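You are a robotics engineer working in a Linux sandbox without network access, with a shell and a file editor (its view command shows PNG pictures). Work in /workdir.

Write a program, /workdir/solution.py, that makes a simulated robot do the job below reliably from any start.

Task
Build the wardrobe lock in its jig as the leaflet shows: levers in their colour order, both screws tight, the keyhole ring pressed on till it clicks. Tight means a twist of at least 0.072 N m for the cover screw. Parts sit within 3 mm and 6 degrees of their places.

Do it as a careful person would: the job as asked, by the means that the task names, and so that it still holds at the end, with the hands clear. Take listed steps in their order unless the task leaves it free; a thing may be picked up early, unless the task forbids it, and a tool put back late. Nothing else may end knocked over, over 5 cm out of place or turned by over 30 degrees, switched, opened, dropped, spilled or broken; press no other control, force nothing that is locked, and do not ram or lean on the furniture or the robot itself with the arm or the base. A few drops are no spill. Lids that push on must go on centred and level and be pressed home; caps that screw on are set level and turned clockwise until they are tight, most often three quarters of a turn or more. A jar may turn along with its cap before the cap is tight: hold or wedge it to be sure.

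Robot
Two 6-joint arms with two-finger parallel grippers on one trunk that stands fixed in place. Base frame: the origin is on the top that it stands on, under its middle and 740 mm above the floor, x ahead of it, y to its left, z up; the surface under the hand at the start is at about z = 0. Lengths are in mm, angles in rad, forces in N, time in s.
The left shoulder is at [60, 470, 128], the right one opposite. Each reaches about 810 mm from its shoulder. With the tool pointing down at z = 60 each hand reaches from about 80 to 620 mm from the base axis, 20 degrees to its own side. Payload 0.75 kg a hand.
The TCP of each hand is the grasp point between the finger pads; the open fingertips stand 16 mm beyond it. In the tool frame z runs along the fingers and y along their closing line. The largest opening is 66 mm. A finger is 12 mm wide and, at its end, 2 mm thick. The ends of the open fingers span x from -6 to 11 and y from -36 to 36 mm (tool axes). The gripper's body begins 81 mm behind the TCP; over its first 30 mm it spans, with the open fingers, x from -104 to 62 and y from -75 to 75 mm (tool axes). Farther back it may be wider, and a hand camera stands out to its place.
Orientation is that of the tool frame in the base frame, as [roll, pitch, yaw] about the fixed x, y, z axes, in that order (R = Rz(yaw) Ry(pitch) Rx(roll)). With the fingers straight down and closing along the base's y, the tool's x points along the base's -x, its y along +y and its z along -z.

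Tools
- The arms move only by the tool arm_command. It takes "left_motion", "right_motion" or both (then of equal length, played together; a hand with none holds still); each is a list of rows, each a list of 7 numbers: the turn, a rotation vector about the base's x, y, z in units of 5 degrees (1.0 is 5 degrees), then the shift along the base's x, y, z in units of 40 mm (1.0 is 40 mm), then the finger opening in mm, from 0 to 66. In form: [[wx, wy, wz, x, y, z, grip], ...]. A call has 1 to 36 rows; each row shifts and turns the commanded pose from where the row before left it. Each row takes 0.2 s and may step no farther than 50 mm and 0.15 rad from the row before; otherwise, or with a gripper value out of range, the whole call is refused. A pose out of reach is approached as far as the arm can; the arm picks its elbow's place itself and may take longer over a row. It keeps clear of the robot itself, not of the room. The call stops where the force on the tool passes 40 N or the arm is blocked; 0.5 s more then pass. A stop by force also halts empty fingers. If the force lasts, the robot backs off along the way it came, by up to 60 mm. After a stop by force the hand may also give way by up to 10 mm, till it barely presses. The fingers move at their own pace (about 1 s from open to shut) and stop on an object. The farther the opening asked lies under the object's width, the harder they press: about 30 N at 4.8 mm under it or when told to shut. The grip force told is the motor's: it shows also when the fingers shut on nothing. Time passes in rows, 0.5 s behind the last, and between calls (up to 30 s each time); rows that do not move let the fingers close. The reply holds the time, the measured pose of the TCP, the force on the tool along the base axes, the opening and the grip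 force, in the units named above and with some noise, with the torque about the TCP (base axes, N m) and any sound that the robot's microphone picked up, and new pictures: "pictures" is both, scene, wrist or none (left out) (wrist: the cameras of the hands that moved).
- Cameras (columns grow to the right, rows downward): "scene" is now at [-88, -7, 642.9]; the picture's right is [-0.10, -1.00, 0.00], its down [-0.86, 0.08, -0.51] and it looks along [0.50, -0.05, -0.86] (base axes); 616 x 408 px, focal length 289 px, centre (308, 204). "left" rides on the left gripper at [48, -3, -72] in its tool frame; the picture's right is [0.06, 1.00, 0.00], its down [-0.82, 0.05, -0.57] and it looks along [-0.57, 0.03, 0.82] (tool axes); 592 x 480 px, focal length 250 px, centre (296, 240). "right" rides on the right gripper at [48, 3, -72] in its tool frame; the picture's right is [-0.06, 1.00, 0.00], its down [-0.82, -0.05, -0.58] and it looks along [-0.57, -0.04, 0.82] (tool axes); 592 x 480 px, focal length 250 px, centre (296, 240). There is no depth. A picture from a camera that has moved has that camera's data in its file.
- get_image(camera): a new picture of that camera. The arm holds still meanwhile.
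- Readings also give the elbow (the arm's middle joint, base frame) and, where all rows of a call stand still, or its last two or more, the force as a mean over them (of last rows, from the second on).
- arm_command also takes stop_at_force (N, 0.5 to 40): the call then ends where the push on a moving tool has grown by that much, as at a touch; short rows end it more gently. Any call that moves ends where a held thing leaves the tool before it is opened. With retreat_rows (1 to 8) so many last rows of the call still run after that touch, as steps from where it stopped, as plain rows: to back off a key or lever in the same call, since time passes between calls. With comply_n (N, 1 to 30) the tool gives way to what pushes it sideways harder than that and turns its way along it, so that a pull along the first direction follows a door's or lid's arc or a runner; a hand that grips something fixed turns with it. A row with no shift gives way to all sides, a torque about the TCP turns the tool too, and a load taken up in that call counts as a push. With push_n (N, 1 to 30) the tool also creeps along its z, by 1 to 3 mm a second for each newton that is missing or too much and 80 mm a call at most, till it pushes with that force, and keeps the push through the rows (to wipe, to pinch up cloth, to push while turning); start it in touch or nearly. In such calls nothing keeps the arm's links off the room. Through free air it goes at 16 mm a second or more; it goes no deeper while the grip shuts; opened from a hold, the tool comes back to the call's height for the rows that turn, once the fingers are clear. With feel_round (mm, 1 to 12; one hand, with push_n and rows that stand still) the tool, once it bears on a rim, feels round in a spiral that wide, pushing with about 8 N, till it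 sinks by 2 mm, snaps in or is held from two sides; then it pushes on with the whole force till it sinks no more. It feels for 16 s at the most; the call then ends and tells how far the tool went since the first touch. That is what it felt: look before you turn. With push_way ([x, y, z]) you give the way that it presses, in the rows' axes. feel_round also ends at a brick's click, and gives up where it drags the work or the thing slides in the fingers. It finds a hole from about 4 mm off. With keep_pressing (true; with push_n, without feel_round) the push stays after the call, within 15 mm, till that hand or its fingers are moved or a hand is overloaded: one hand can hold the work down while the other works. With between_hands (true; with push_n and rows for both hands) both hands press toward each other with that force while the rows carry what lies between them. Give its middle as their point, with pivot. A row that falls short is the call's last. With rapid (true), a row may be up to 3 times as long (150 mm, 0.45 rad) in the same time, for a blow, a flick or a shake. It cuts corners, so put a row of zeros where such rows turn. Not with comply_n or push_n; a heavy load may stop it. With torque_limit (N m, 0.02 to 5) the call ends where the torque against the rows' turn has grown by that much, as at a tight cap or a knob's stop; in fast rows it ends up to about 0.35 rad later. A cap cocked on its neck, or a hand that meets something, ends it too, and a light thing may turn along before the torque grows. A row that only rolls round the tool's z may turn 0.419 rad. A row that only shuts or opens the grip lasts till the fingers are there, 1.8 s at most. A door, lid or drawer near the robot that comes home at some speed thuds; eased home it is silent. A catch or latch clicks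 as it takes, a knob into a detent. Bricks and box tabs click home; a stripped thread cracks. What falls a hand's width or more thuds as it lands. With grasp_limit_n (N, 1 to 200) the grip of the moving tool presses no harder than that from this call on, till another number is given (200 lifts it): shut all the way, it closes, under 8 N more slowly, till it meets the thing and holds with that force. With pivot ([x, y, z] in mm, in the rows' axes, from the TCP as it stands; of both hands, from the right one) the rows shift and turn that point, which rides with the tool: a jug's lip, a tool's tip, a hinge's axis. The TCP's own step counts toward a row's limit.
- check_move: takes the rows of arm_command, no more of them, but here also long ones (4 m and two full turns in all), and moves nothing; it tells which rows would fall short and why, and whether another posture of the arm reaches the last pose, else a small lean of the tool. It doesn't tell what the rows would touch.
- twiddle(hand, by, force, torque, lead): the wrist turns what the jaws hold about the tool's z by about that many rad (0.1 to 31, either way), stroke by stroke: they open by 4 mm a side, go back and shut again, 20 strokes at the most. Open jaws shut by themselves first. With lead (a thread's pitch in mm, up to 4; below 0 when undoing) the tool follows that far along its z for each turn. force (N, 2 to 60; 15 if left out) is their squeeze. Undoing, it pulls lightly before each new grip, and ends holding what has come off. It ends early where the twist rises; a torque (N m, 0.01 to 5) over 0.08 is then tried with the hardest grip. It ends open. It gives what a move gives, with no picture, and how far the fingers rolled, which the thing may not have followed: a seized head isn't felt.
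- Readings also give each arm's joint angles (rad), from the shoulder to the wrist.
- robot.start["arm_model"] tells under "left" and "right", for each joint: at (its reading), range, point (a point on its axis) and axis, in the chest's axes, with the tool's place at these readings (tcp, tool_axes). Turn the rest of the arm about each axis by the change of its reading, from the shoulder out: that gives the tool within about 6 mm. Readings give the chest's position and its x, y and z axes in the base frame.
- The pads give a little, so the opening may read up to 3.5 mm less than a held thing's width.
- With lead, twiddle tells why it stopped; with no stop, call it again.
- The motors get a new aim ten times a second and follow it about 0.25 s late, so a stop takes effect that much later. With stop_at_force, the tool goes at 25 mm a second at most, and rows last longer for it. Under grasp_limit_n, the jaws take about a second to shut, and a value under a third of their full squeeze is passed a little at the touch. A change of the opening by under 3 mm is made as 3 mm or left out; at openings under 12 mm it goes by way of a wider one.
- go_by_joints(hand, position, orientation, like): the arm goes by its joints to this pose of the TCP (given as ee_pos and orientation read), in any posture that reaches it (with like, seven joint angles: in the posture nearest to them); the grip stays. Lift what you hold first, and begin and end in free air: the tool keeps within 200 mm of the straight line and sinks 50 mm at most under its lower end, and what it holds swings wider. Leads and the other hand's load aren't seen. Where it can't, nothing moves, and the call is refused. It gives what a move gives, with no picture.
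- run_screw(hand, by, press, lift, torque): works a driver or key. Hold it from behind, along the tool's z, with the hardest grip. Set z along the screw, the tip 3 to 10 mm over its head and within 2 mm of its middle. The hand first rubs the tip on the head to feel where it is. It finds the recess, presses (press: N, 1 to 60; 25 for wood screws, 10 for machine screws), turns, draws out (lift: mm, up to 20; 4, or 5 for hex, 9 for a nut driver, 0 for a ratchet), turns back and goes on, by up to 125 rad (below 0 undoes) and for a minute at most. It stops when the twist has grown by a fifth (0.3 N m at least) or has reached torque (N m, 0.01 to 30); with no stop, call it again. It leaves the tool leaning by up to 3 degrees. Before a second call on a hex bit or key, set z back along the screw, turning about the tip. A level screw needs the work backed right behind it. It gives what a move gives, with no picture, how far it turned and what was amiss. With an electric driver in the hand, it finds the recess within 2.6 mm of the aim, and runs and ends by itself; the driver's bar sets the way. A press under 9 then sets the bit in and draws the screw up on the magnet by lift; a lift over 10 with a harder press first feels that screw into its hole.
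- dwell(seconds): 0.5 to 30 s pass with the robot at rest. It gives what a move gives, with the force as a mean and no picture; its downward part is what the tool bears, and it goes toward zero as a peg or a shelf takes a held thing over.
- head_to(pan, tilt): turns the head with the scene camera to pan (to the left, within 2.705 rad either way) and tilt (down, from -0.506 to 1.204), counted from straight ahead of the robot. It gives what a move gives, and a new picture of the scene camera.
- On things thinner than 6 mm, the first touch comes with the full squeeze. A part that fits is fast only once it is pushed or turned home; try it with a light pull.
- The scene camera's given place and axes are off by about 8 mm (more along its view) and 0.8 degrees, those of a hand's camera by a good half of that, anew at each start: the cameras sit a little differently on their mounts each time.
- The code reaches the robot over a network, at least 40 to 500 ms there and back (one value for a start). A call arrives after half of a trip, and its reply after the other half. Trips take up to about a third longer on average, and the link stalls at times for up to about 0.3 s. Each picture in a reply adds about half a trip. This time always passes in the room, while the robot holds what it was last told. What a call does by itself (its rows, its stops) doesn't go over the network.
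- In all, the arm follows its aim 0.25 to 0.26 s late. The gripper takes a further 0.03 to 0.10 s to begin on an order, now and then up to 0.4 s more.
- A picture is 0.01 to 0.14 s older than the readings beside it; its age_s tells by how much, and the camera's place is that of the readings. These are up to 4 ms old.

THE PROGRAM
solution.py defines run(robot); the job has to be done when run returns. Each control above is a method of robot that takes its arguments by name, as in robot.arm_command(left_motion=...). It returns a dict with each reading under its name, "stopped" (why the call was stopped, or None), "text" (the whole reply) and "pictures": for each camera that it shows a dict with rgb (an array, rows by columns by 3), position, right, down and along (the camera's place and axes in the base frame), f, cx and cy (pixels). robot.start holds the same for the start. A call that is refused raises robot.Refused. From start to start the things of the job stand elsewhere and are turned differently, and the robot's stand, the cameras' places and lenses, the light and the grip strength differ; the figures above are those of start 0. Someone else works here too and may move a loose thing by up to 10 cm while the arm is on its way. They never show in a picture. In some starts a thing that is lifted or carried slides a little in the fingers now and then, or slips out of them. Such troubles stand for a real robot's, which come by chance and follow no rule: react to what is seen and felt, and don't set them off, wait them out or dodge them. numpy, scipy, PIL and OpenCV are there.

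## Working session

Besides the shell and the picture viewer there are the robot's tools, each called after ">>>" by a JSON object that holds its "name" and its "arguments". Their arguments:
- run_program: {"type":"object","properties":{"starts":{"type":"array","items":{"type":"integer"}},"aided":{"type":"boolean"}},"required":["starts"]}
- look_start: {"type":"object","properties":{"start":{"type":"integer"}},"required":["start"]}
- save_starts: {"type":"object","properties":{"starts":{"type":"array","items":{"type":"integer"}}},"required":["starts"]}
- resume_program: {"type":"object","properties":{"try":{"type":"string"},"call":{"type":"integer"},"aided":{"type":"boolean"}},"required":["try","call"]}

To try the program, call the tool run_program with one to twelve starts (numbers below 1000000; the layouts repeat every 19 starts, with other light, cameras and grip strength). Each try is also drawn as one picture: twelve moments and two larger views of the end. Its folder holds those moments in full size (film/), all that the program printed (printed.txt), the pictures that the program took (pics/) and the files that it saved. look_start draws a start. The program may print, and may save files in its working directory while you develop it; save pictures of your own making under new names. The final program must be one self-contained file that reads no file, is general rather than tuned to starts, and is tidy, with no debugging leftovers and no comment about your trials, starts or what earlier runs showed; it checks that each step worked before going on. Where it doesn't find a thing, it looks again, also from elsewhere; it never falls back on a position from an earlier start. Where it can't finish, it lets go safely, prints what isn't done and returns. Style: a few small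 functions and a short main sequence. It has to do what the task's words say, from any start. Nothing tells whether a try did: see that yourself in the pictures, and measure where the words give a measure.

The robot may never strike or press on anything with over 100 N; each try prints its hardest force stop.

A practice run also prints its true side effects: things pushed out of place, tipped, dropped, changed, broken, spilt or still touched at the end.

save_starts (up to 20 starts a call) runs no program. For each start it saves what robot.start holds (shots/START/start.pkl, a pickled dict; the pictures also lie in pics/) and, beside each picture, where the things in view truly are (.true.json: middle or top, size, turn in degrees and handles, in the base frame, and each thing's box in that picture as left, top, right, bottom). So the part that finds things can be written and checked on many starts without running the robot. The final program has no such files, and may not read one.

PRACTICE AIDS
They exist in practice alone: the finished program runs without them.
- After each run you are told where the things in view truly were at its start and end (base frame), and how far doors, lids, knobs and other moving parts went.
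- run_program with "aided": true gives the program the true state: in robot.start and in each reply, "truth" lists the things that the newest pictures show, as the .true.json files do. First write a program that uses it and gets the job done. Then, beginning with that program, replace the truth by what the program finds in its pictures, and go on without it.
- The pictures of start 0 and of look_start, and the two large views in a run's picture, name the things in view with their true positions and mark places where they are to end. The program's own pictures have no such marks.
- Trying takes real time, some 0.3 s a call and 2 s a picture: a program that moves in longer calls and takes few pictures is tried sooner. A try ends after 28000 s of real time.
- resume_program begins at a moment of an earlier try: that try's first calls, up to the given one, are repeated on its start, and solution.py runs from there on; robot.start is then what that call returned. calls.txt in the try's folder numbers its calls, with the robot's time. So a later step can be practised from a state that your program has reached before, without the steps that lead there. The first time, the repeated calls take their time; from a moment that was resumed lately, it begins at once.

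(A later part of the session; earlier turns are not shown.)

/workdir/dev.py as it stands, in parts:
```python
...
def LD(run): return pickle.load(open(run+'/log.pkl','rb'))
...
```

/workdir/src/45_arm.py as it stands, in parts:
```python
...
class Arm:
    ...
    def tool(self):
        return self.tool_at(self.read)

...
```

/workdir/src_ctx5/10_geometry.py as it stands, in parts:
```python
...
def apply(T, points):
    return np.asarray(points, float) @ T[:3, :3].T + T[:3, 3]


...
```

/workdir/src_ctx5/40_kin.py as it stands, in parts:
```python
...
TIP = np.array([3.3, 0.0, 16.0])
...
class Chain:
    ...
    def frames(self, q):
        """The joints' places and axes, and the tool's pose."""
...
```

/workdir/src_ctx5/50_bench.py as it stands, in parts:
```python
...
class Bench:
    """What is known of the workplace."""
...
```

```bash
cd /workdir && sed -n 1,32p runs/041_start9/notes.txt | cut -c1-130 | sed 's/ (the readings.*//; s/arm_command stopped in row//;s/  */ /g'; cat > t.py <<'E'
from dev import *
np.set_printoptions(precision=1)
L=LD('runs/041_start9'); b=Bench(SimpleNamespace(start=L['start'])); arm=b.arms[0]
for c,h,ok,aim,q,F,M,w,g in L['moves']:
    if 64<=c<=80: print(c,ok,np.round((aim-q)*1000).astype(int)[[1,2,4]],apply(arm.chain.tool(q),TIP),F)
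E
python t.py
```

```text
5/-1 settle 1 [-0.3 -0.3 -0.8]
19/-1 settle 1 [ 0. -0.1 0.2]
27/-1 settle 1 [ 0.5 -0.7 0.1]
35/-1 settle 1 [0.6 0.1 0.4]
43/-1 settle 1 [-0.6 -0.2 0.2]
48/-1 !! 3 (right hand): the force on the tool passed its limit at 40 N
52/-1 settle 2 [-0.3 1.1 2.7]
54/-1 stops so far: 1, the hardest at 40 N
55/-1 stops so far: 1, the hardest at 40 N
56/-1 stops so far: 1, the hardest at 40 N
59/-1 settle 1 [0.8 0.1 0.4]
72/-1 !! arm_command None ['right hand out of reach, approached as far as the arm can: row 2 (row 2: joint 4, 6 at its end (1 i
80/-1 !! arm_command None ['right hand out of reach, approached as far as the arm can: row 2 (row 2: joint 4, 6 at its end (1 i
84/-1 !! 4 (right hand): the force on the tool passed its limit at 46 N
87/-1 !! arm_command None ['right hand out of reach, approached as far as the arm can: row 2 (row 2: joint 4, 6 at its end (1 i
95/-1 !! arm_command None ['right hand out of reach, approached as far as the arm can: row 2 (row 2: joint 4, 6 at its end (1 i
100/-1 !! 4 (right hand): the force on the tool passed its limit at 45 N
104/-1 settle 2 [0.8 0.3 2.1]
108/-1 settle 1 [-0.2 1. 1.1]
121/-1 settle 1 [-0.2 0.5 1. ]
126/-1 !! 3 (right hand): the force on the tool passed its limit at 48 N
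130/-1 settle 2 [-0.2 1.5 3.5]
134/-1 !! 3 (right hand): the force on the tool passed its limit at 48 N
138/-1 settle 2 [-0.5 -0.1 2.5]
146/-1 settle 1 [-0. 1.2 3.7]
151/-1 !! 4 (right hand): the force on the tool passed its limit at 46 N
155/-1 settle 2 [0.1 0. 1.6]
159/-1 settle 1 [ 0.8 0.1 -0. ]
171/-1 settle 1 [1.9 0.1 0.7]
176/-1 !! 4 (right hand): the force on the tool passed its limit at 46 N
180/-1 settle 2 [-0.3 0.9 2. ]
184/-1 !! 4 (right hand): the force on the tool passed its limit at 51 N
64 True [ 8  2 -1] [250.7 -64.5  15.6] [-3.5, -1.6, 11.6]
65 True [17  2  9] [250.9 -64.3  15.7] [-6.3, -6.7, 16.7]
66 True [24  3 13] [251.4 -63.6  15.9] [-9.2, -10.0, 20.9]
67 True [31 -1 -1] [252.5 -62.5  16.8] [-6.6, -13.1, 26.9]
68 True [39 -3 -3] [253.  -61.9  16.9] [-7.8, -19.1, 30.4]
70 True [38 -2 -3] [252.8 -61.6  16.9] [-7.3, -18.1, 30.8]
71 True [-32 -10   8] [256.  -90.7  17.8] [2.8, 2.0, -6.1]
72 False [  42   15 -108] [245.3 -72.1  34.4] [2.2, 7.7, -5.9]
73 True [ 36  12 -11] [250.8 -58.3  34.4] [-1.0, 0.5, 6.8]
74 True [9 7 1] [250.1 -61.8  31.5] [3.2, 3.5, -5.6]
75 True [18 11  1] [247.8 -66.1  27.3] [3.6, 4.7, -1.9]
76 True [32 16 13] [245.4 -71.8  22.6] [6.6, 12.3, -4.7]
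77 True [46 29 39] [245.7 -72.   22.7] [11.1, 23.6, -2.6]
78 True [ 0  1 -9] [247.9 -57.9  33.7] [1.0, 0.6, -6.4]
79 True [-5  5 -5] [249.2 -67.   57.7] [2.1, 1.0, -7.7]
80 False [  87   48 -142] [249.7 -63.1  61.1] [4.7, 6.0, -4.1]
```

```bash
cd /workdir && cat > t.py <<'E'
from dev import *
np.set_printoptions(precision=2)
for r in ('9','7'):
    L=LD('runs/041_start'+r); b=Bench(SimpleNamespace(start=L['start'])); arm=b.arms[0]
    X=[];Y=[];last=None
    for tag,aim,q,F,M in L['K']:
        pl,ax,T=arm.chain.frames(q); J=np.r_[np.cross(ax,T[:3,3]-pl).T/1000,ax.T]
        x,y=aim-q,-J.T@np.r_[F,M]
        if last and last[0]==tag[:2] and tag[1]!='push' and q[4]>.4: X.append(x-last[1]);Y.append(y-last[2])
        last=tag[:2],x,y
    X=np.array(X);Y=np.array(Y); k=(X*Y).sum(0)/(X*X).sum(0); print(k,(Y-k*X).std(0),Y.std(0))
    last=None;np.set_printoptions(precision=1)
    for tag,aim,q,F,M in L['K']:
        tip=apply(arm.chain.tool(q),TIP)
        if tag[:2]!=last and tag[1]!='dwell': t0=tip
        last=tag[:2]
        if tag[0]!=0 and q[4]>.4 and tag[2] in (8,-9) and r=='7': print(str(tag).replace(' ',''),np.round((aim-q)*1000).astype(int),tip-t0,np.round(F).astype(int))
for r in sorted(glob.glob('runs/040*')):
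    L=LD(r); b=Bench(SimpleNamespace(start=L['start']))
    for hand in ('right','left'):
      x=[];y=[]
      for c,h,ok,aim,q,F,M,w,g in L['moves']:
        if h!=hand: continue
        arm=b.arms[h=='left']; pl,ax,T=arm.chain.frames(q)
        J=np.r_[np.cross(ax,T[:3,3]-pl).T/1000,ax.T]
        x.append(aim-q); y.append(-J.T@np.r_[F,M])
      x=np.diff(x,axis=0);y=np.diff(y,axis=0); print(r[-7:],[int(np.median((y/x)[np.abs(x[:,j])>np.percentile(np.abs(x[:,j]),70),j])) for j in range(6)],end=' ')
    print()
E
python t.py 2>/dev/null
```

```text
[148.34 265.49 314.9   56.33  79.06   3.68] [0.47 1.69 1.86 0.17 0.8  0.06] [0.54 1.84 2.   0.45 1.04 0.06]
[153.3 256.1 280.   58.6  89.8  -0.8] [0.3 1.5 1.8 0.2 0.8 0. ] [0.4 1.6 1.9 0.5 1.1 0. ]
(30,'down',-9) [ -1  23   8   0 -24   3] [-0.1  0.3 -7.6] [ 5 12 25]
(30,(1,1,1,1,1,1),8) [  1  21   3  -2 -31   0] [-0.1  0.  -0.1] [ 3  8 26]
(30,(1,1,1,2.5,2.5,1),8) [ -1  31 -13   0 -55   1] [ 0.7  2.3 -1.2] [ -7 -16  29]
(30,(1,1,1,0.4,0.4,1),8) [  0  18   4   0 -10   0] [-0.1 -0.2 -1.2] [ 2  5 16]
(30,(1,1,2,1,1,1),8) [  0  23   3   0 -22   3] [-0.2  0.1 -1.3] [ 5 13 22]
(-40,'down',-9) [ -4  28   4   3 -25  12] [ 0.3  0.9 -6.8] [-6 -4 22]
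(-40,(1,1,1,1,1,1),8) [  1  20   5  35 -15   3] [-0.   0.2 -0.1] [-1  7 20]
(-40,(1,1,1,2.5,2.5,1),8) [ 16  29   9  44 -28   9] [-1.   0.8 -1.3] [ 2 -3 26]
(-40,(1,1,1,0.4,0.4,1),8) [-1 15  5 21 -5 -8] [ 0.3 -0.4 -1.3] [-1  7 12]
(-40,(1,1,2,1,1,1),8) [  2  20  14  34 -13   4] [ 0.   0.2 -0.5] [ 0  6 19]
start12 [10, 56, 33, 0, 8, 0] start12 [0, 33, 15, -1, -2, 0] 
start15 [1, 100, 31, 0, 0, 0] start15 [-2, 111, 17, -6, 9, 0] 
_start2 [24, 141, 160, -7, 5, 0] _start2 [-1, 36, 0, -5, -3, 0] 
_start3 [-6, 40, 18, -6, 1, 0] _start3 [-3, 47, -3, -4, 3, 0] 
_start4 [2, 49, -5, -6, 7, 0] _start4 [0, 60, 0, -1, 12, 0] 
_start9 [-8, 62, 52, -1, 0, 0] _start9 [8, 28, 22, 2, 5, 0] 
```

```bash
cd /workdir && ls && wc -l src/* && cat build.sh && cat src/00_head.py src/10_geometry.py src/27_catalog.py
```

```text
arm0.py
arm1.py
base0.py
build.sh
dev.py
ds.py
dump.py
exp.py
exp0.py
exp_reduced.py
fit_bolt.py
fit_case.py
fit_driver.py
fit_finger.py
fit_lever.py
fit_screw.py
gt.pkl
gt.py
hooks.py
kin0.py
last.sh
mont.py
pics
runs
shots
solution.py
src
src_ctx5
start0
sub.py
t.py
t2.py
tdriver.py
tints.pkl
tplan.py
tscrew.py
up.py
v
   20 src/00_head.py
   47 src/10_geometry.py
  112 src/20_shape.py
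   30 src/22_loft.py
   67 src/25_parts.py
   68 src/27_catalog.py
  165 src/30_view.py
   43 src/32_search.py
   56 src/35_fingers.py
   59 src/40_kin.py
  138 src/45_arm.py
  102 src/50_bench.py
  113 src/55_calibrate.py
  121 src/60_find.py
   70 src/65_plan.py
  199 src/70_handle.py
   66 src/80_fasten.py
 1476 total
#!/bin/bash
# build.sh [extra files...]
cd /workdir; cat src/*.py "$@" > solution.py; python -c "import ast;ast.parse(open('/workdir/solution.py').read())"; wc -l solution.py
"""Builds the six-lever wardrobe lock in its jig.

Every part is found by fitting its edges to the hand cameras' pictures. The jig is the
world's reference: seeing it calibrates each arm, and every part is steered onto its
seat by measuring the held part and the jig in the same picture.
Lengths are in mm. Poses are 4x4 matrices.
"""
from dataclasses import dataclass
from functools import cached_property
from types import SimpleNamespace

import cv2
import numpy as np
from scipy.interpolate import PchipInterpolator
from scipy.optimize import least_squares
from scipy.spatial.transform import Rotation

inv = np.linalg.inv
norm = np.linalg.norm
rad = np.radians


# ---------------------------------------------------------------- poses

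def pose(p=(0, 0, 0), R=np.eye(3)):
    T = np.eye(4)
    T[:3, :3], T[:3, 3] = R, p
    return T


def shift(x=0.0, y=0.0, z=0.0):
    return pose((x, y, z))


def turn(axis, degrees):
    """Turn about 'x', 'y', 'z' or a unit vector."""
    axis = np.eye(3)["xyz".index(axis)] if isinstance(axis, str) else np.asarray(axis)
    return pose(R=cv2.Rodrigues(axis * rad(degrees))[0])


def from_twist(x):
    return pose(x[:3], cv2.Rodrigues(np.array(x[3:], float))[0])


def to_twist(T):
    return np.r_[T[:3, 3], Rotation.from_matrix(T[:3, :3]).as_rotvec()]


def apply(T, points):
    return np.asarray(points, float) @ T[:3, :3].T + T[:3, 3]


def unit(v):
    return v / np.maximum(norm(v, axis=-1, keepdims=True), 1e-9)


def yaw_of(T):
    return np.degrees(np.arctan2(T[1, 0], T[0, 0]))


def tilt_of(T):
    return np.degrees(np.arccos(np.clip(T[2, 2], -1, 1)))


def spread(xy, z, tilt, yaw):
    """Standard deviations of a pose, from mm and degrees."""
    return np.array([xy, xy, z, rad(tilt), rad(tilt), rad(yaw)])


@dataclass(eq=False)
class Part:
    """What the program knows of a part. Points are in the part's own frame."""
    name: str
    shape: Shape
    seat: np.ndarray  # its pose in the lock
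    entry: float  # how far above its seat it first meets the lock
    keys: list  # the points that have to be lined up
    grip: tuple  # the point between the pads
    depth: float  # how far the fingertips reach past that point
    width: float
    paint: tuple  # its tint against that of wood
    patch: list  # points that show the paint
    size: tuple  # the length and breadth of the painted patch
    levels: tuple  # heights at which it may rest
    rests: tuple = (np.eye(4),)  # the ways it may lie
    leans: tuple = ()  # further tilts that it may have
    round: bool = False
    play: float = 0.4  # how well it has to be lined up
    plain: float = 0.58  # the least belief in a fit that shows the part plainly

    @property
    def middle(self):
        return np.mean(self.patch, 0)


STEEL, BRASS = (-0.35, -0.07, 0.25), (0.33, 0.35, 0.3)
LEVERS = [("red", 16, (0.35, -0.75, -0.17)), ("white", 13, (-0.34, -0.08, 0.55)), ("blue", 18, (-0.91, -0.19, -0.1)),
          ("purple", 14, (-0.54, -0.76, -0.05)), ("green", 17, (-0.39, 0.58, -0.15)), ("black", 15, (-0.34, -0.13, -0.4))]


def dots(xs, ys, z):
    return [(x, y, z) for x in xs for y in ys]


def list_parts():
    """The parts in the leaflet's order."""
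    propped = [turn("x", a) @ turn("y", b) for a in (-7, 0, 7) for b in (-7, 0, 7)]
    rolled = [turn("x", a) for a in (-45, -33, -20, 0, 20, 33, 45)]
    parts = [
        Part("case", CASE, np.eye(4), 9.7, dots((-25, 25), [0], 0), (0, 0, 15), 6, 58,
             STEEL, dots(range(-30, 31, 15), (-9, 0, 14), FLOOR), (104, 58), (0, 10), leans=propped, play=0.8),
        Part("bolt", BOLT, shift(-11, 10, FLOOR), 26, [(-41, 0, 0), (15, 0, 0)], (-50, 0, 10), 4, 19.6,
             STEEL, dots((-15, 10, 22, 32), (-2, 6), 2) + dots((-48, -36), (-5, 5), 15.7), (110, 20), (0, 12, 22), leans=propped),
        Part("key barrel", BARREL, shift(*KEY, FLOOR), 14.5, [(0, 0, 0)], (0, 0, 22), 4.5, 12,
             BRASS, loop(arc(0, 0, 4.2), 28), (12, 12), (0, 10), round=True, plain=0.48),
        Part("guide sleeve", SLEEVE, shift(*GUIDE, FLOOR), 14.5, [(0, 0, 0)], (0, 0, 13.5), 3.5, 10.7,
             (-0.26, -0.07, -0.5), loop(arc(0, 0, 4), 17), (11, 11), (0, 10), round=True)]
    for i, (colour, belly, paint) in enumerate(LEVERS):
        z = FLOOR + LEAF * (i + 1)
        parts.append(Part(colour + " lever", lever_shape(belly), shift(*PIVOT, z), 29 - z, [(0, 0, 0)], (-5, 0, 1.2), 3, 19,
                          paint, dots([-51], (-6, 0, 6), 2) + dots((-44, -36, -28), (-8, 8.3), 2), (34, 24), (0, 12, 22), leans=rolled))
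    parts.append(Part("cover", COVER, shift(z=RIM), 10, [(*KEY, 0), (*PIVOT, 0)], (0, 0, 1), 2.5, 58,
                      STEEL, dots((-40, -20, 0, 20, 42), (-5, 3, 20), 2), (104, 58), (0, 12, 22), leans=propped))
    for side, boss in zip(("first", "second"), BOSSES):
        parts.append(Part(side + " screw", SCREW, shift(*boss, RIM - 2), 4, [(0, 0, 0)], (0, 0, 11.5), 2.5, 8.6,
                          (-0.27, -0.03, 0.1), [(0, 0, z) for z in (3, 5, 7, 10, 11, 12)], (14, 7), (0, 10),
                          rests=[shift(z=1.9) @ turn("y", 75)], round=True, plain=0.45))
    parts.append(Part("keyhole ring", RING, shift(*KEY, RIM + 2), 8, [(0, 0, 0)], (0, 0, 4.5), 3, 22,
                      BRASS, loop(arc(0, 0, 8), 8), (22, 22), (0, 10), round=True, plain=0.52))
    return parts


DRIVER = Part("screwdriver", SCREWDRIVER, shift(53, 12, 7) @ turn("z", 180), 0, [(0, 0, 0)], (0, 0, 149), 3, 31.3,
              (-0.39, -0.04, -0.2), dots([13], (-6, 0, 6), 135) + dots([14], (-6, 0, 6), 176), (62, 32), (0,),
              rests=[shift(z=6) @ turn("y", -87)], plain=0.55)
```

```bash
cd /workdir && cat src/40_kin.py src/45_arm.py src/50_bench.py
```

```text
# ---------------------------------------------------------------- kinematics

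TIP = np.array([3.3, 0.0, 16.0])
DOWN = turn("y", 180)


def spin_z(a):
    c, s = np.cos(a), np.sin(a)
    return np.array([[c, -s, 0], [s, c, 0], [0, 0, 1]])


def spin_y(a):
    c, s = np.cos(a), np.sin(a)
    return np.array([[c, 0, s], [0, 1, 0], [-s, 0, c]])


class Chain:
    """An arm's six joints: waist, shoulder, elbow and a spherical wrist."""

    def __init__(self, start, hand):
        model = start["arm_model"][hand]
        points = np.array(model["point"]) + start["chest position"]
        self.shoulder, elbow, wrist = points[1], points[3], points[5]
        self.sense = np.sign(model["axis"][0][2])
        self.upper, self.fore = norm(elbow - self.shoulder), norm(wrist - elbow)
        self.hand = norm(np.array(model["tcp"]) + start["chest position"] - wrist)
        upper = elbow - self.shoulder
        out = np.cross(model["axis"][1], (0, 0, 1))
        self.crank = np.arctan2(upper @ out, upper[2]) - model["at"][1]

    def frames(self, q):
        """The joints' places and axes, and the tool's pose."""
        s = self.sense
        waist = spin_z(s * q[0])
        elbow = self.shoulder + waist @ spin_y(q[1] + self.crank)[:, 2] * self.upper
        fore = waist @ spin_y(q[1] + q[2])
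        wrist = elbow + fore[:, 2] * self.fore
        rolled = fore @ spin_z(s * q[3])
        R = rolled @ spin_y(q[4]) @ spin_z(s * q[5])
        places = np.array([self.shoulder, self.shoulder, elbow, wrist, wrist, wrist])
        axes = np.array([(0, 0, s), waist[:, 1], waist[:, 1], s * fore[:, 2], rolled[:, 1], s * R[:, 2]])
        return places, axes, pose(wrist + R[:, 2] * self.hand, R)

    def tool(self, q):
        return self.frames(q)[2]

    def joints(self, T, roll=0.0):
        """The elbow-up joint angles for a tool pose, with the last one nearest to roll."""
        d = T[:3, 3] - T[:3, 2] * self.hand - self.shoulder
        bearing, reach, a, b = np.arctan2(d[1], d[0]), norm(d), self.upper, self.fore
        bend = np.arccos(np.clip((reach ** 2 - a ** 2 - b ** 2) / (2 * a * b), -1, 1))
        lean = np.arctan2(norm(d[:2]), d[2]) - np.arctan2(b * np.sin(bend), a + b * np.cos(bend))
        W = (spin_z(bearing) @ spin_y(lean + bend)).T @ T[:3, :3]
        s = self.sense
        last = s * np.arctan2(W[2, 1], -W[2, 0])
        return np.array([s * bearing, lean - self.crank, bend + self.crank, s * np.arctan2(W[1, 2], W[0, 2]),
                         np.arccos(np.clip(W[2, 2], -1, 1)), roll + (last - roll + np.pi) % (2 * np.pi) - np.pi])


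# ---------------------------------------------------------------- the arms

LOW = np.array([-0.9, -0.3, 0.5, -1.4, 0.3, -2.93])
HIGH = np.array([2.3, 1.12, 2.9, 1.4, 2.05, 2.93])
WIND_UP = np.array([0.012, 0, 0, 0.015, 0, 0.015])  # loads the joints that hardly turn on the way down
SLACK = np.array([0.005, 0.028, 0.018, 0.008, 0.011, 0.008])  # what friction swallows when a joint turns back
STIFFNESS = np.array([80, 80, 80, 10, 10, 10])  # N m / rad
OPEN = 66


def within_reach(q):
    return bool((q > LOW).all() and (q < HIGH).all())


def raised(T, z):
    return shift(z=z) @ T


class Arm:
    """One arm. Joint angles are as the motors read them; poses are true ones, once calibrated."""

    def __init__(self, robot, hand):
        self.robot, self.hand, self.reply = robot, hand, robot.start
        self.chain, self.offsets, self.opening = Chain(robot.start, hand), np.zeros(6), OPEN
        self.aim, self.picture = self.read, robot.start["pictures"][hand]
        self.mount = inv(self.tool) @ View(self.picture).camera
        self.home = self.joints(shift(380, -420 * self.chain.sense, 230) @ DOWN)

    @property
    def read(self):
        R = Rotation.from_euler("xyz", self.reply[self.hand + "_orientation"]).as_matrix()
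        return self.chain.joints(pose(self.reply[self.hand + "_ee_pos"], R))

    @property
    def tool(self):
        return self.tool_at(self.read)

    @property
    def width(self):
        return self.reply[self.hand + "_width"]

    def tool_at(self, q):
        return self.chain.tool(q + self.offsets)

    def joints(self, T):
        return self.chain.joints(T) - self.offsets

    def rows(self, q, count=None):
        """Rows that take the aim to the joint angles q."""
        def steps(n):
            poses = [self.chain.tool(between) for between in np.linspace(self.aim, q, n + 1)]
            return np.array([np.r_[to_twist(b @ inv(a))[3:] / rad(5), (b - a)[:3, 3] / 40]
                             for a, b in zip(poses, poses[1:])])
        longest = norm(steps(6).reshape(6, 2, 3), axis=2).max(0)
        rows = steps(max(count or 1, int(6 * (longest / (1.55, 0.9)).max()) + 1))
        self.aim = np.array(q)
        return [[*row, self.opening] for row in rows.tolist()]

    def rest(self, count=1):
        return [[0.0] * 6 + [self.opening]] * count

    def send(self, rows, **options):
        """Play the rows. False if they were cut short; the aim is then where the arm stands."""
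        for first in range(0, len(rows), 36):
            self.reply = self.robot.arm_command(**{self.hand + "_motion": rows[first:first + 36]}, **options)
            if self.reply["stopped"] or "out of reach" in self.reply["text"]:
                self.aim = self.read
                return False
        return True

    def use(self, tool, **options):
        """Call one of the robot's own routines, which leave the aim where the arm stands."""
        self.reply = getattr(self.robot, tool)(hand=self.hand, **options)
        self.aim = self.read
        return self.reply

    def grip(self, opening):
        self.opening = float(np.clip(opening, 0, OPEN))
        self.send(self.rest(2))

    def look(self):
        self.picture = self.robot.get_image(camera=self.hand)["pictures"][self.hand]
        return self.view()

    def view(self):
        view = View(self.picture, self.tool @ self.mount)
        mask_fingers(view, self.tool, self.width)
        return view

    def descent(self, T, rise):
        """Rows that come down on T from above, with every joint loaded the way it will go on."""
        top, middle, end = (self.joints(raised(T, z)) for z in (rise, 0.55 * rise, 0))
        wound = top + WIND_UP * np.where(middle > end - 1e-6, 1, -1)
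        return self.rows(wound, 2) + self.rest() + self.rows(middle, 2) + self.rows(end, 4)

    def settle(self, T, points=(TIP,), tolerance=0.5, rise=32):
        """Come down on T again and again until the points (in the tool's frame) are on their places."""
        for attempt in range(10):
            if not self.send(self.descent(T, rise)):
                return False
            miss = apply(self.tool, points) - apply(T, points)
            if norm(miss[:, :2], axis=1).max() < tolerance * (1 + 0.1 * attempt) and -2 < miss[0, 2] < 4:
                break
            self.aim += (self.read - self.aim) * max(1 / (attempt + 1.4), 0.35)
        note('  settle', attempt + 1, miss[0])  #D
        return True

    def lower(self, T, overrun=8):
        """Go straight down to T, pressing lightly if need be. Returns the height that is left."""
        below = 0
        rows = self.rows(self.joints(T), int((self.tool[2, 3] - T[2, 3]) / 4) + 1)
        while self.send(rows) and below < overrun and (left := self.tool[2, 3] - T[2, 3]) > 0.8:
            below += np.clip(left, 1.5, 4)
            rows = self.rows(self.joints(raised(T, -below)))
        return self.tool[2, 3] - T[2, 3]

    def load(self, force, point=TIP):
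        """The lead of the aim that makes the point (in the tool's frame) bear straight down with that force."""
        places, axes, tool = self.chain.frames(self.read + self.offsets)
        return (np.cross(apply(tool, point) - places, (0, 0, -force / 1000)) * axes).sum(1) / STIFFNESS

    def slack(self, share):
        """The lead of the aim that takes up so much of the joints' friction on the way up."""
        way = np.tanh((self.joints(raised(self.tool, 10)) - self.read) / 0.003)
        return share * SLACK * way + (1 - way ** 2) * (self.aim - self.read)

    def rest_on_friction(self):
        """Stop pulling downward, so that a jolt does not let the hand sink."""
        self.send(self.rows(self.read + self.slack(0.5)))

    def lift(self, height=32):
        """Go straight up, taking up the joints' slack first."""
        tool, lead, rows = self.tool, self.slack(1), []
        for z in np.linspace(0, height, 5):
            rows += self.rows(np.clip(self.joints(raised(tool, z)) + lead, LOW - 0.1, HIGH + 0.08))
        return self.send(rows)


# ---------------------------------------------------------------- the bench and the ways over it

TRAVEL_HEIGHT = 105
JIG_TOP = 12
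APPROACH, RELEASE = 9, 4  # how much wider than a part the fingers open to take it and to let it go
RELAY = 8  # the cost of setting a part down on its way
# Balls round the hand in the tool's frame: x, y, z, radius.
BODY = np.array([(-86, 0, -99, 24), (-86, 0, -125, 24), (-50, 0, -110, 28), (46, 0, -80, 20), (0, 0, -112, 32),
                 (0, 58, -99, 22), (0, -58, -99, 22), (0, 0, -150, 40), (0, 0, -200, 45),
                 (0, 35, -50, 26), (0, -35, -50, 26), (3, 30, 5, 10), (3, -30, 5, 10)])


class Bench:
    """What is known of the workplace."""

    def __init__(self, robot):
        self.robot, self.arms = robot, [Arm(robot, hand) for hand in ("right", "left")]
        self.jig, self.views, self.dice = None, [], np.random.default_rng(0)
        self.built = {}  # the parts in the lock, with their poses in the jig's frame
        self.leaflets = np.array([(1e4, 0.0)])  # points along the feet of the leaflets, which lean back

    def solids(self, jig=None):
        """The shapes and poses of the jig and of the parts in it."""
        jig = self.jig if jig is None else jig
        return [(JIG, jig)] + [(part.shape, jig @ T) for part, T in self.built.items()]

    def before_leaflets(self, spots):
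        nearest = np.abs(self.leaflets[:, 1] - spots[..., 1:2].astype("f4")).argmin(-1)
        return spots[..., 0] < self.leaflets[nearest, 0] + 5

    def room(self, arm, q):
        """How far the arm stays from the leaflets, the mast, its own stand and the things on the table."""
        places, _, tool = arm.chain.frames(q + arm.offsets)
        x, y, z = np.vstack([apply(tool, BODY[:, :3]), np.linspace(places[3], places[2], 4)]).T
        radius = np.r_[BODY[:, 3], [40] * 4]
        ahead = (self.leaflets[:, :1] + 0.35 * z - x).clip(0) * 0.94
        leaflet = np.sqrt(ahead ** 2 + (self.leaflets[:, 1:] - y) ** 2 + (z - 270).clip(0) ** 2).min(0)
        mast = np.hypot(x, y) - np.where(z < 75, 45, 25)
        stand = np.maximum(np.hypot(x - places[0, 0], y - places[0, 1]) - 100, z - 170)
        table = np.where(np.r_[BODY[:, 2] < -60, [True] * 4], z - 22, 1e3)
        return (np.min([leaflet, mast, stand, table], 0) - radius).min()

    def aloft(self, arm, q):
        """Joint angles over q with the fingertips at the height of travel."""
        tool = arm.tool_at(q)
        tool = raised(tool, max(0, TRAVEL_HEIGHT - apply(tool, TIP)[2]))
        inward = unit((arm.chain.shoulder - tool[:3, 3]) * (1, 1, 0))
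        for step in (0, 10, -10, 20, -20, 35, -35, 50, -50):
            if within_reach(above := arm.joints(pose(step * inward) @ tool)):
                return above
        return np.clip(arm.joints(tool), LOW, HIGH)

    def way(self, arm, q):
        """Joint waypoints to q at the height of travel, round the leaflets and the mast."""
        start, end = self.aloft(arm, arm.aim), self.aloft(arm, q)
        inner = arm.joints(shift(270, -200 * arm.chain.sense, 170) @ DOWN)
        middle = self.aloft(arm, (start + end) / 2)
        corners = [np.r_[inner[:5], roll] for roll in (start[5], end[5])]
        enough = min(25, self.room(arm, start) - 3, self.room(arm, end) - 3)
        for via in ([middle], corners[:1], corners[1:], corners):
            way = [start, *via, end]
            if all(self.room(arm, between) > enough for a, b in zip(way, way[1:]) for between in np.linspace(a, b, 9)):
                break
        return way

    def clear(self, but=None):
        """Send the arms home, all but one."""
        for arm in self.arms:
            if arm is not but and np.abs(arm.aim - arm.home).max() > 0.15:
                arm.send(sum((arm.rows(q) for q in self.way(arm, arm.home)), []))

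    def go(self, arm, T):
        """Travel to T and come down on it. False if the move was cut short."""
        self.clear(but=arm)
        top = arm.joints(raised(T, 32))
        near = norm(arm.tool[:2, 3] - T[:2, 3]) < 12 and np.abs(top - arm.aim)[3:].max() < 0.25
        rows = sum((arm.rows(q) for q in ([] if near else self.way(arm, top))), [])
        if not arm.send(rows + arm.descent(T, 32) + arm.rest()):
            return False
        arm.aim = arm.read
        return True

    def strain(self, arm, T, rise=32):
        """A cost for working at T: infinite if the arm cannot, high if it is cramped there."""
        low, high = arm.joints(T), arm.joints(raised(T, rise))
        if not (within_reach(low) and within_reach(high)):
            return np.inf
        room = self.room(arm, low)
        stretch = max(0, 0.95 - high[2]) ** 2 * 8 + max(0, -0.1 - high[1]) * 6 + 0.03 * low[5] ** 2
        return np.inf if room < 0 else stretch + 6 * np.exp(-room / 10)

    def viewpoints(self, arm, target, distance):
        """Tool poses that show the target clear of the fingers, each with a cost."""
        ray = arm.mount[:3, :3] @ unit(np.array([0, -0.42, 1]))
        for yaw in range(-180, 180, 15):
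            for pitch in (-25, -11, 5, 20, 35):
                T = turn("z", yaw) @ turn("y", -pitch) @ DOWN
                T[:3, 3] = target - T[:3, :3] @ (arm.mount[:3, 3] + ray * distance)
                if apply(T, TIP)[2] > 54 and np.isfinite(cost := self.strain(arm, T)):
                    yield cost + 4 * (1 + T[2, :3] @ ray), T
```

```bash
cd /workdir && cat src/55_calibrate.py src/60_find.py src/65_plan.py
```

```text
# ---------------------------------------------------------------- getting to know the bench

class Unfinished(Exception):
    """The job cannot be taken further."""


def read_scene(bench):
    """Find the jig's middle and the leaflets' feet in a picture from the head."""
    for pan, tilt in ((0, 1.0), (0.3, 0.9), (-0.3, 1.1)):
        view = View(bench.robot.head_to(pan=pan, tilt=tilt)["pictures"]["scene"])
        grid = np.stack(np.meshgrid(np.arange(0, 720, 3), np.arange(-480, 480, 3), [0], indexing="ij"), -1)[:, :, 0]
        warmth = view.sample(view.tint, view.project(grid))[..., 0]
        near = (grid[..., 0] < 450) & (np.abs(grid[..., 1]) < 300)
        warmth -= np.percentile(warmth[near], 60)
        blue = cv2.blur(-warmth.clip(-1, 0), (53, 31)) * near
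        if blue.max() > 0.4:
            middle = grid[blue > 0.95 * blue.max()].mean(0)
            pale = (warmth < -0.22) & (grid[..., 0] > middle[0] + 110)
            pale = cv2.morphologyEx(pale.astype("u1"), cv2.MORPH_CLOSE, np.ones((3, 3)))
            pale = cv2.morphologyEx(pale, cv2.MORPH_OPEN, np.ones((9, 51)))
            feet = grid[pale.argmax(0), np.arange(grid.shape[1]), :2][pale.any(0)]
            bench.leaflets = np.vstack([bench.leaflets, feet[::4]])
            return shift(*middle[:2], JIG_TOP)
    raise Unfinished("the jig was not found")


def adjust(bench, sightings, guess):
    """Fit the jig's pose and each arm's joint offsets and camera mount to the sightings of the jig."""
    about = pose(TIP)
    sigma = np.r_[spread(30, 0.3, 0.05, 8), np.tile(np.r_[0.015, 0.012, 0.012, [0.04] * 3, spread(0.3, 0.3, 0.2, 0.2)], 2)]

    def assume(x):
        x = x * sigma
        bench.jig = guess @ from_twist(x[:6])
        for arm, own in zip(bench.arms, x[6:].reshape(2, 12)):
            arm.offsets, arm.mount = own[:6], about @ from_twist(own[6:]) @ inv(about) @ arm.mount_by_fingers

    def misfit(x):
        assume(x)
        return np.concatenate([weight @ to_twist(inv(bench.jig) @ arm.tool_at(q) @ arm.mount @ seen)
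                               for arm, q, seen, weight in sightings] + [x])

    assume(least_squares(misfit, np.zeros(len(sigma)), loss="soft_l1", f_scale=2, ftol=1e-3).x)


def sight_jig(bench, view, first):
    """The jig's fit in the view. An arm's first sighting is sought widely."""
    fit = locate([view], JIG, [bench.jig @ turn("z", a) for a in (-2, 0, 2)], 16, spread(8, 8, 3, 3), heights=(-6, 0, 6))
    if first:
        turned = [bench.jig @ turn("z", a) for a in range(0, 360, 5)]
        fit = locate([view], JIG, turned, 60, spread(12, 12, 5, 5), keep=6)
    for _ in range(3 if first else int(fit.score < 0.7)):
        leaning = [fit.T @ turn("x", a) @ turn("y", b) for a in (-4, 0, 4) for b in (-4, 0, 4)]
        fit = max(fit, locate([view], JIG, leaning, 16, spread(8, 8, 3, 3), heights=(-8, 0, 8)), key=lambda f: f.score)
    return fit


def calibrate(bench):
    """Look at the jig from several sides with each hand. This places the jig and corrects the arms."""
    rough = bench.jig = read_scene(bench)
    sightings, guess = [], None
    for arm in bench.arms:
        arm.mount_by_fingers = arm.mount
    for arm in bench.arms:
        nominal, mounts, taken, good = arm.mount, [], [], 0
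        choices = [c for d in (185, 230) for c in bench.viewpoints(arm, bench.jig[:3, 3], d) if c[0] < 2.5]
        while good < 6:
            if len(taken) == 12 or not choices:
                raise Unfinished(f"the {arm.hand} hand's camera could not make out the jig")
            def novelty(choice):
                q = arm.joints(choice[1])
                return min([norm((q - other) * (3, 2, 2, 2.5, 2.5, 1)) for other in taken], default=0) - 0.4 * choice[0]
            bench.go(arm, max(choices, key=novelty)[1])
            taken.append(arm.read)
            arm.look()
            mounts.append(find_mount(arm.picture, nominal, arm.width))
            arm.mount = arm.mount_by_fingers = max(mounts, key=lambda mount: mount[1])[0]
            view = arm.view()
            fit = sight_jig(bench, view, first=good == 0)
            if fit.score > 0.58 and fit.count > 100:
                covariance = inv(fit.information + 1e-3 * np.eye(6)) + np.diag(spread(0.15, 0.15, 0.05, 0.05) ** 2)
                sightings.append((arm, arm.read, inv(view.camera) @ fit.T, np.linalg.cholesky(inv(covariance)).T))
                guess = shift(*fit.T[:2, 3], JIG_TOP) @ turn("z", yaw_of(fit.T)) if guess is None else guess
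                adjust(bench, sightings, guess)
                good += 1
    bench.leaflets += (bench.jig - rough)[:2, 3].clip(-20, 20)


def survey(bench, distance=300):
    """Take pictures until the whole table in front of the robot has been seen."""
    spots = np.stack(np.meshgrid(np.arange(-40, 560, 20), np.arange(-500, 370, 20), [0]), -1).reshape(-1, 3)
    spots = spots[bench.before_leaflets(spots) & (norm(spots, axis=1) > 70) & (norm(spots - bench.arms[0].chain.shoulder, axis=1) > 190)]
    bench.views = []
    for arm in bench.arms:
        bench.clear(but=arm)
        arm.grip(OPEN)
        own = spots[spots[:, 1] * arm.chain.sense < 15]
        probe, choices = arm.view(), []
        for target in own[bench.dice.choice(len(own), 14)]:
            for cost, T in sorted(bench.viewpoints(arm, target, distance), key=lambda choice: choice[0])[:12]:
                probe.camera = T @ arm.mount
                seen = probe.sees(own) & (norm(own - probe.eye, axis=1) < 1.3 * min(distance, probe.eye[2]))
                choices.append((seen, T))
        unseen = np.ones(len(own), bool)
        for _ in range(8):
            seen, T = max(choices, key=lambda choice: (choice[0] & unseen).sum())
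            if (seen & unseen).sum() < 3:
                break
            bench.go(arm, T)
            bench.views.append(arm.look())
            unseen &= ~seen


# ---------------------------------------------------------------- finding the parts

TABLE = np.stack(np.meshgrid(np.arange(-100, 620, 2), np.arange(-600, 420, 2), [0]), -1)[:, :, 0]


def painted_spots(view, part, allowed):
    """Allowed places that show a patch of the part's paint and size amid bare wood: score, place and yaw."""
    spots = TABLE + (0, 0, np.mean(part.levels) + apply(part.rests[0], part.middle)[2])
    pixels = view.project(spots)
    like = view.likeness(part.paint, spots).astype("f4")
    known = view.sample(view.free, pixels, cv2.INTER_NEAREST) * allowed
    other = np.where(known, (norm(view.sample(view.contrast, pixels)[..., :2], axis=2) / 0.25).clip(0, 1), 0.3)
    line = np.arange(-(part.size[0] // 4) - 7, part.size[0] // 4 + 8) * 2
    cells, scores = np.stack(np.meshgrid(line, line, [0]), -1)[:, :, 0], []
    for yaw in range(0, 180, 10 if part.size[0] > 50 else 30):
        outside = norm((np.abs(apply(turn("z", -yaw), cells))[..., :2] + 3 - np.array(part.size) / 2).clip(0), axis=2) - 3
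        patch, band = outside < 0, (outside > 4) & (outside < 10)
        scores.append(cv2.filter2D(like, -1, patch / patch.sum()) * (1 - cv2.filter2D(other.astype("f4"), -1, band / band.sum())) ** 2)
    score = np.max(scores, 0)
    if part.shape is SCREW:
        score = 0.4 * score + view.sample(view.specks, pixels)
    score = score * allowed * np.minimum(1, 330 / norm(spots - view.eye, axis=2)) ** 2
    peaks = (score > 0.02) & (score == cv2.dilate(score, np.ones((9, 9))))
    return list(zip(score[peaks], spots[peaks], np.argmax(scores, 0)[peaks] * 180 / len(scores)))


def judge(views, part, fit):
    """Add to a fit how sure it is to be the part, from its edges and its paint."""
    patch, fit.belief = apply(fit.T, part.patch), 0.0
    for view in views:
        if (shown := view.sees(patch)).sum() > 2:
            paint = view.likeness(part.paint, patch[None])[0, shown].mean()
            fit.belief = max(fit.belief, fit.score * min(1, paint / 0.35) ** 0.5 * np.mean(shown) ** 0.2)
    return fit


def recognise(views, part, spot, yaw):
    """The part's best fit with its paint about the spot and its length about the yaw, either way round."""
    sigma = spread(3, 2, 1, 8) if part.round else spread(4, 4, 3, 3)
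    fits = []
    for rest in part.rests:
        middle = apply(rest, part.middle)
        yaws = [0] if part.round and tilt_of(rest) < 1 else np.arange(0, 360, 15 if part.round else 5)
        yaws = [a for a in yaws if part.size[0] < 50 or abs((a - yaw + 90) % 180 - 90) < 23]
        for level in part.levels:
            place = pose(views[0].on_plane(views[0].project(spot), level + middle[2]))
            guesses = [place @ turn("z", a) @ pose(-middle) @ rest for a in yaws]
            fits.append(locate(views, part.shape, guesses, 4 + 0.2 * part.size[0], sigma))
    fit, about = max(fits, key=lambda fit: fit.merit), pose(part.middle)
    for _ in range(2 if part.leans else 0):
        leaning = [fit.T @ about @ lean @ inv(about) for lean in part.leans]
        other = locate(views, part.shape, leaning, 5, sigma, heights=(-4, 0, 4), keep=4)
        if other.merit < fit.merit + 0.01:
            break
        fit = other
    return judge(views, part, fit)


def candidates(part, views, allowed):
    """Fits of the part at the likeliest places in the views, the most convincing first."""
    spots = sorted(((*spot, view) for view in views for spot in painted_spots(view, part, allowed)), key=lambda s: -s[0])
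    doubtful = []
    for score, spot, yaw, view in spots[:30]:
        fit = recognise([view], part, spot, yaw)
        if fit.belief > part.plain + 0.18:
            yield fit
        else:
            doubtful.append((fit.belief ** 3 * score, fit))
    yield from (fit for _, fit in sorted(doubtful, key=lambda pair: -pair[0]))


def inspect(bench, arm, part, spot, allowed=True):
    """Look at the spot from above and from one side. Returns the part's best fit about there."""
    choices, views = list(bench.viewpoints(arm, spot, 150)), []
    arm.opening = OPEN

    def cost(choice):
        ray = unit(apply(choice[1], arm.mount[:3, 3]) - spot)
        apart = min([norm(ray - unit(view.eye - spot)) for view in views] + [0.55])
        return choice[0] - 4 * apart + 0.1 * norm(arm.joints(choice[1]) - arm.aim)
    while choices and len(views) < 2:
        bench.go(arm, min(choices, key=cost)[1])
        views.append(arm.look())
    near = allowed & (norm((TABLE - spot)[..., :2], axis=2) < 45)
    spots = sorted(painted_spots(views[0], part, near), key=lambda s: -s[0])[:3] if views else []
    fits = [recognise(views, part, place, yaw) for score, place, yaw in spots if score > 0.5 * spots[0][0]]
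    return max(fits, key=lambda fit: fit.belief, default=judge([], part, Fit(pose(spot))))


def open_table(bench):
    """The cells of the table where loose things may lie."""
    on_jig = (np.abs(apply(inv(bench.jig), TABLE))[..., :2] < (91, 53)).all(2)
    on_stand = norm((TABLE - bench.arms[0].chain.shoulder)[..., :2], axis=2) < 110
    return bench.before_leaflets(TABLE) & (norm(TABLE, axis=2) > 55) & ~on_jig & ~on_stand


def find(bench, part, last=None):
    """The pose of a loose part. It is sought where it last was, then in the survey, then in new surveys."""
    allowed = open_table(bench)
    if last is not None:
        fit = inspect(bench, handiest(bench, part, last), part, apply(last, part.middle), allowed)
        note('again', part.name, fit.belief, err(part, fit.T))  #D
        if fit.belief > part.plain:
            return fit.T
    for attempt in range(4):
        if attempt:
            survey(bench, 330 - 30 * attempt)
        tried = []
        for guess in candidates(part, bench.views, allowed):
            spot = apply(guess.T, part.middle)
            if all(norm(spot - other) > 25 for other in tried):
                tried.append(spot)
                fit = inspect(bench, handiest(bench, part, guess.T), part, spot, allowed)
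                note('inspect', part.name, guess.belief, fit.belief, err(part, fit.T))  #D
                if fit.belief > part.plain:
                    return fit.T
            if len(tried) > attempt + 1:
                break
    raise Unfinished(f"the {part.name} was not found")


# ---------------------------------------------------------------- choosing a grasp

def grasp_pose(part, yaw, pitch):
    """The tool's pose in the part's frame, turned about the part's axis and pitched about the closing line."""
    return pose(part.grip) @ turn("z", yaw) @ turn("y", pitch) @ DOWN @ pose((0, 0, part.depth) - TIP)


def grasps(part, T):
    """The ways to grip the part as it lies, each with a cost."""
    if part is DRIVER:
        return [(grasp_pose(part, roll, pitch), (roll / 18) ** 2 + ((pitch - 79) / 18) ** 2)
                for roll in (0, -12, 12, -24, 24) for pitch in range(71, 120, 8)]
    if not part.round:
        return [(grasp_pose(part, yaw, pitch), (pitch / 25) ** 2 + 1.5 * (yaw > 0) * (part.width == 19))
                for yaw in (0, 180) for pitch in (0, -8, 8, -16, 16, -24, 24, -32, 32)]
    if tilt_of(T) < 30:
        return [(grasp_pose(part, yaw, pitch), (pitch / 25) ** 2)
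                for yaw in range(0, 360, 15) for pitch in (0, -10, 10, -20, 20, -30, 30)]
    up = np.degrees(np.arctan2(T[2, 1], T[2, 0]))
    return [(grasp_pose(part, up + roll + 180 * (side < 0), side * pitch), (roll / 20) ** 2 + ((pitch - 42) / 15) ** 2 + 0.8 * (side < 0))
            for roll in (0, -12, 12, -24, 24) for side in (1, -1) for pitch in range(30, 76, 5)]


def clash(tool, part, solids, play):
    """How much higher the tool has to stay for the fingers, opened by play, to clear the solids."""
    points = apply(tool, np.vstack([finger_points(part.width + more) for more in (1.5, play)]))
    return max(0, *(shape.depth(apply(inv(T), points)) for shape, T in solids))


def seats(bench, part):
    return [bench.jig @ part.seat @ turn("z", yaw) for yaw in (range(0, 360, 15) if part.round else [0])]


def placing(bench, arm, part, grasp):
    """The cheapest way to seat the part that is held so: cost and the tool's pose."""
    if part is DRIVER:
        return 0, None
    best = np.inf, None
    for seat in seats(bench, part):
        tool = seat @ grasp
        cost = bench.strain(arm, tool, 32 + part.entry)
        if cost < best[0]:
            cost += 0.3 * clash(tool, part, bench.solids(), RELEASE)
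            best = min(best, (cost, tool), key=lambda pair: pair[0])
    return best


def plans(bench, part, T, failed=()):
    """The ways to take the part from T to its seat, cheapest first: cost, arm and grasp."""
    found, known = [], {}
    for arm in bench.arms[:1] if part is DRIVER else bench.arms:
        for grasp, cost in grasps(part, T):
            tool = T @ grasp
            cost += bench.strain(arm, tool, 55)
            if np.isfinite(cost):
                cost += 0.5 * clash(tool, part, bench.solids(), APPROACH)
                cost += sum(2 * np.exp(-norm(to_twist(inv(other) @ tool) / spread(30, 30, 15, 15)) ** 2) for other in failed)
                key = arm, round(grasp[2, 0], 2) if part.round else grasp.tobytes()
                if key not in known:
                    known[key] = placing(bench, arm, part, grasp)[0]
                found.append((cost + min(known[key], RELAY), arm, grasp))
    return sorted(found, key=lambda plan: plan[0])


def handiest(bench, part, T):
    """The arm that is best placed to take the part."""
    ways = plans(bench, part, T)
    return ways[0][1] if ways else min(bench.arms, key=lambda arm: norm(arm.chain.shoulder - T[:3, 3]))
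```

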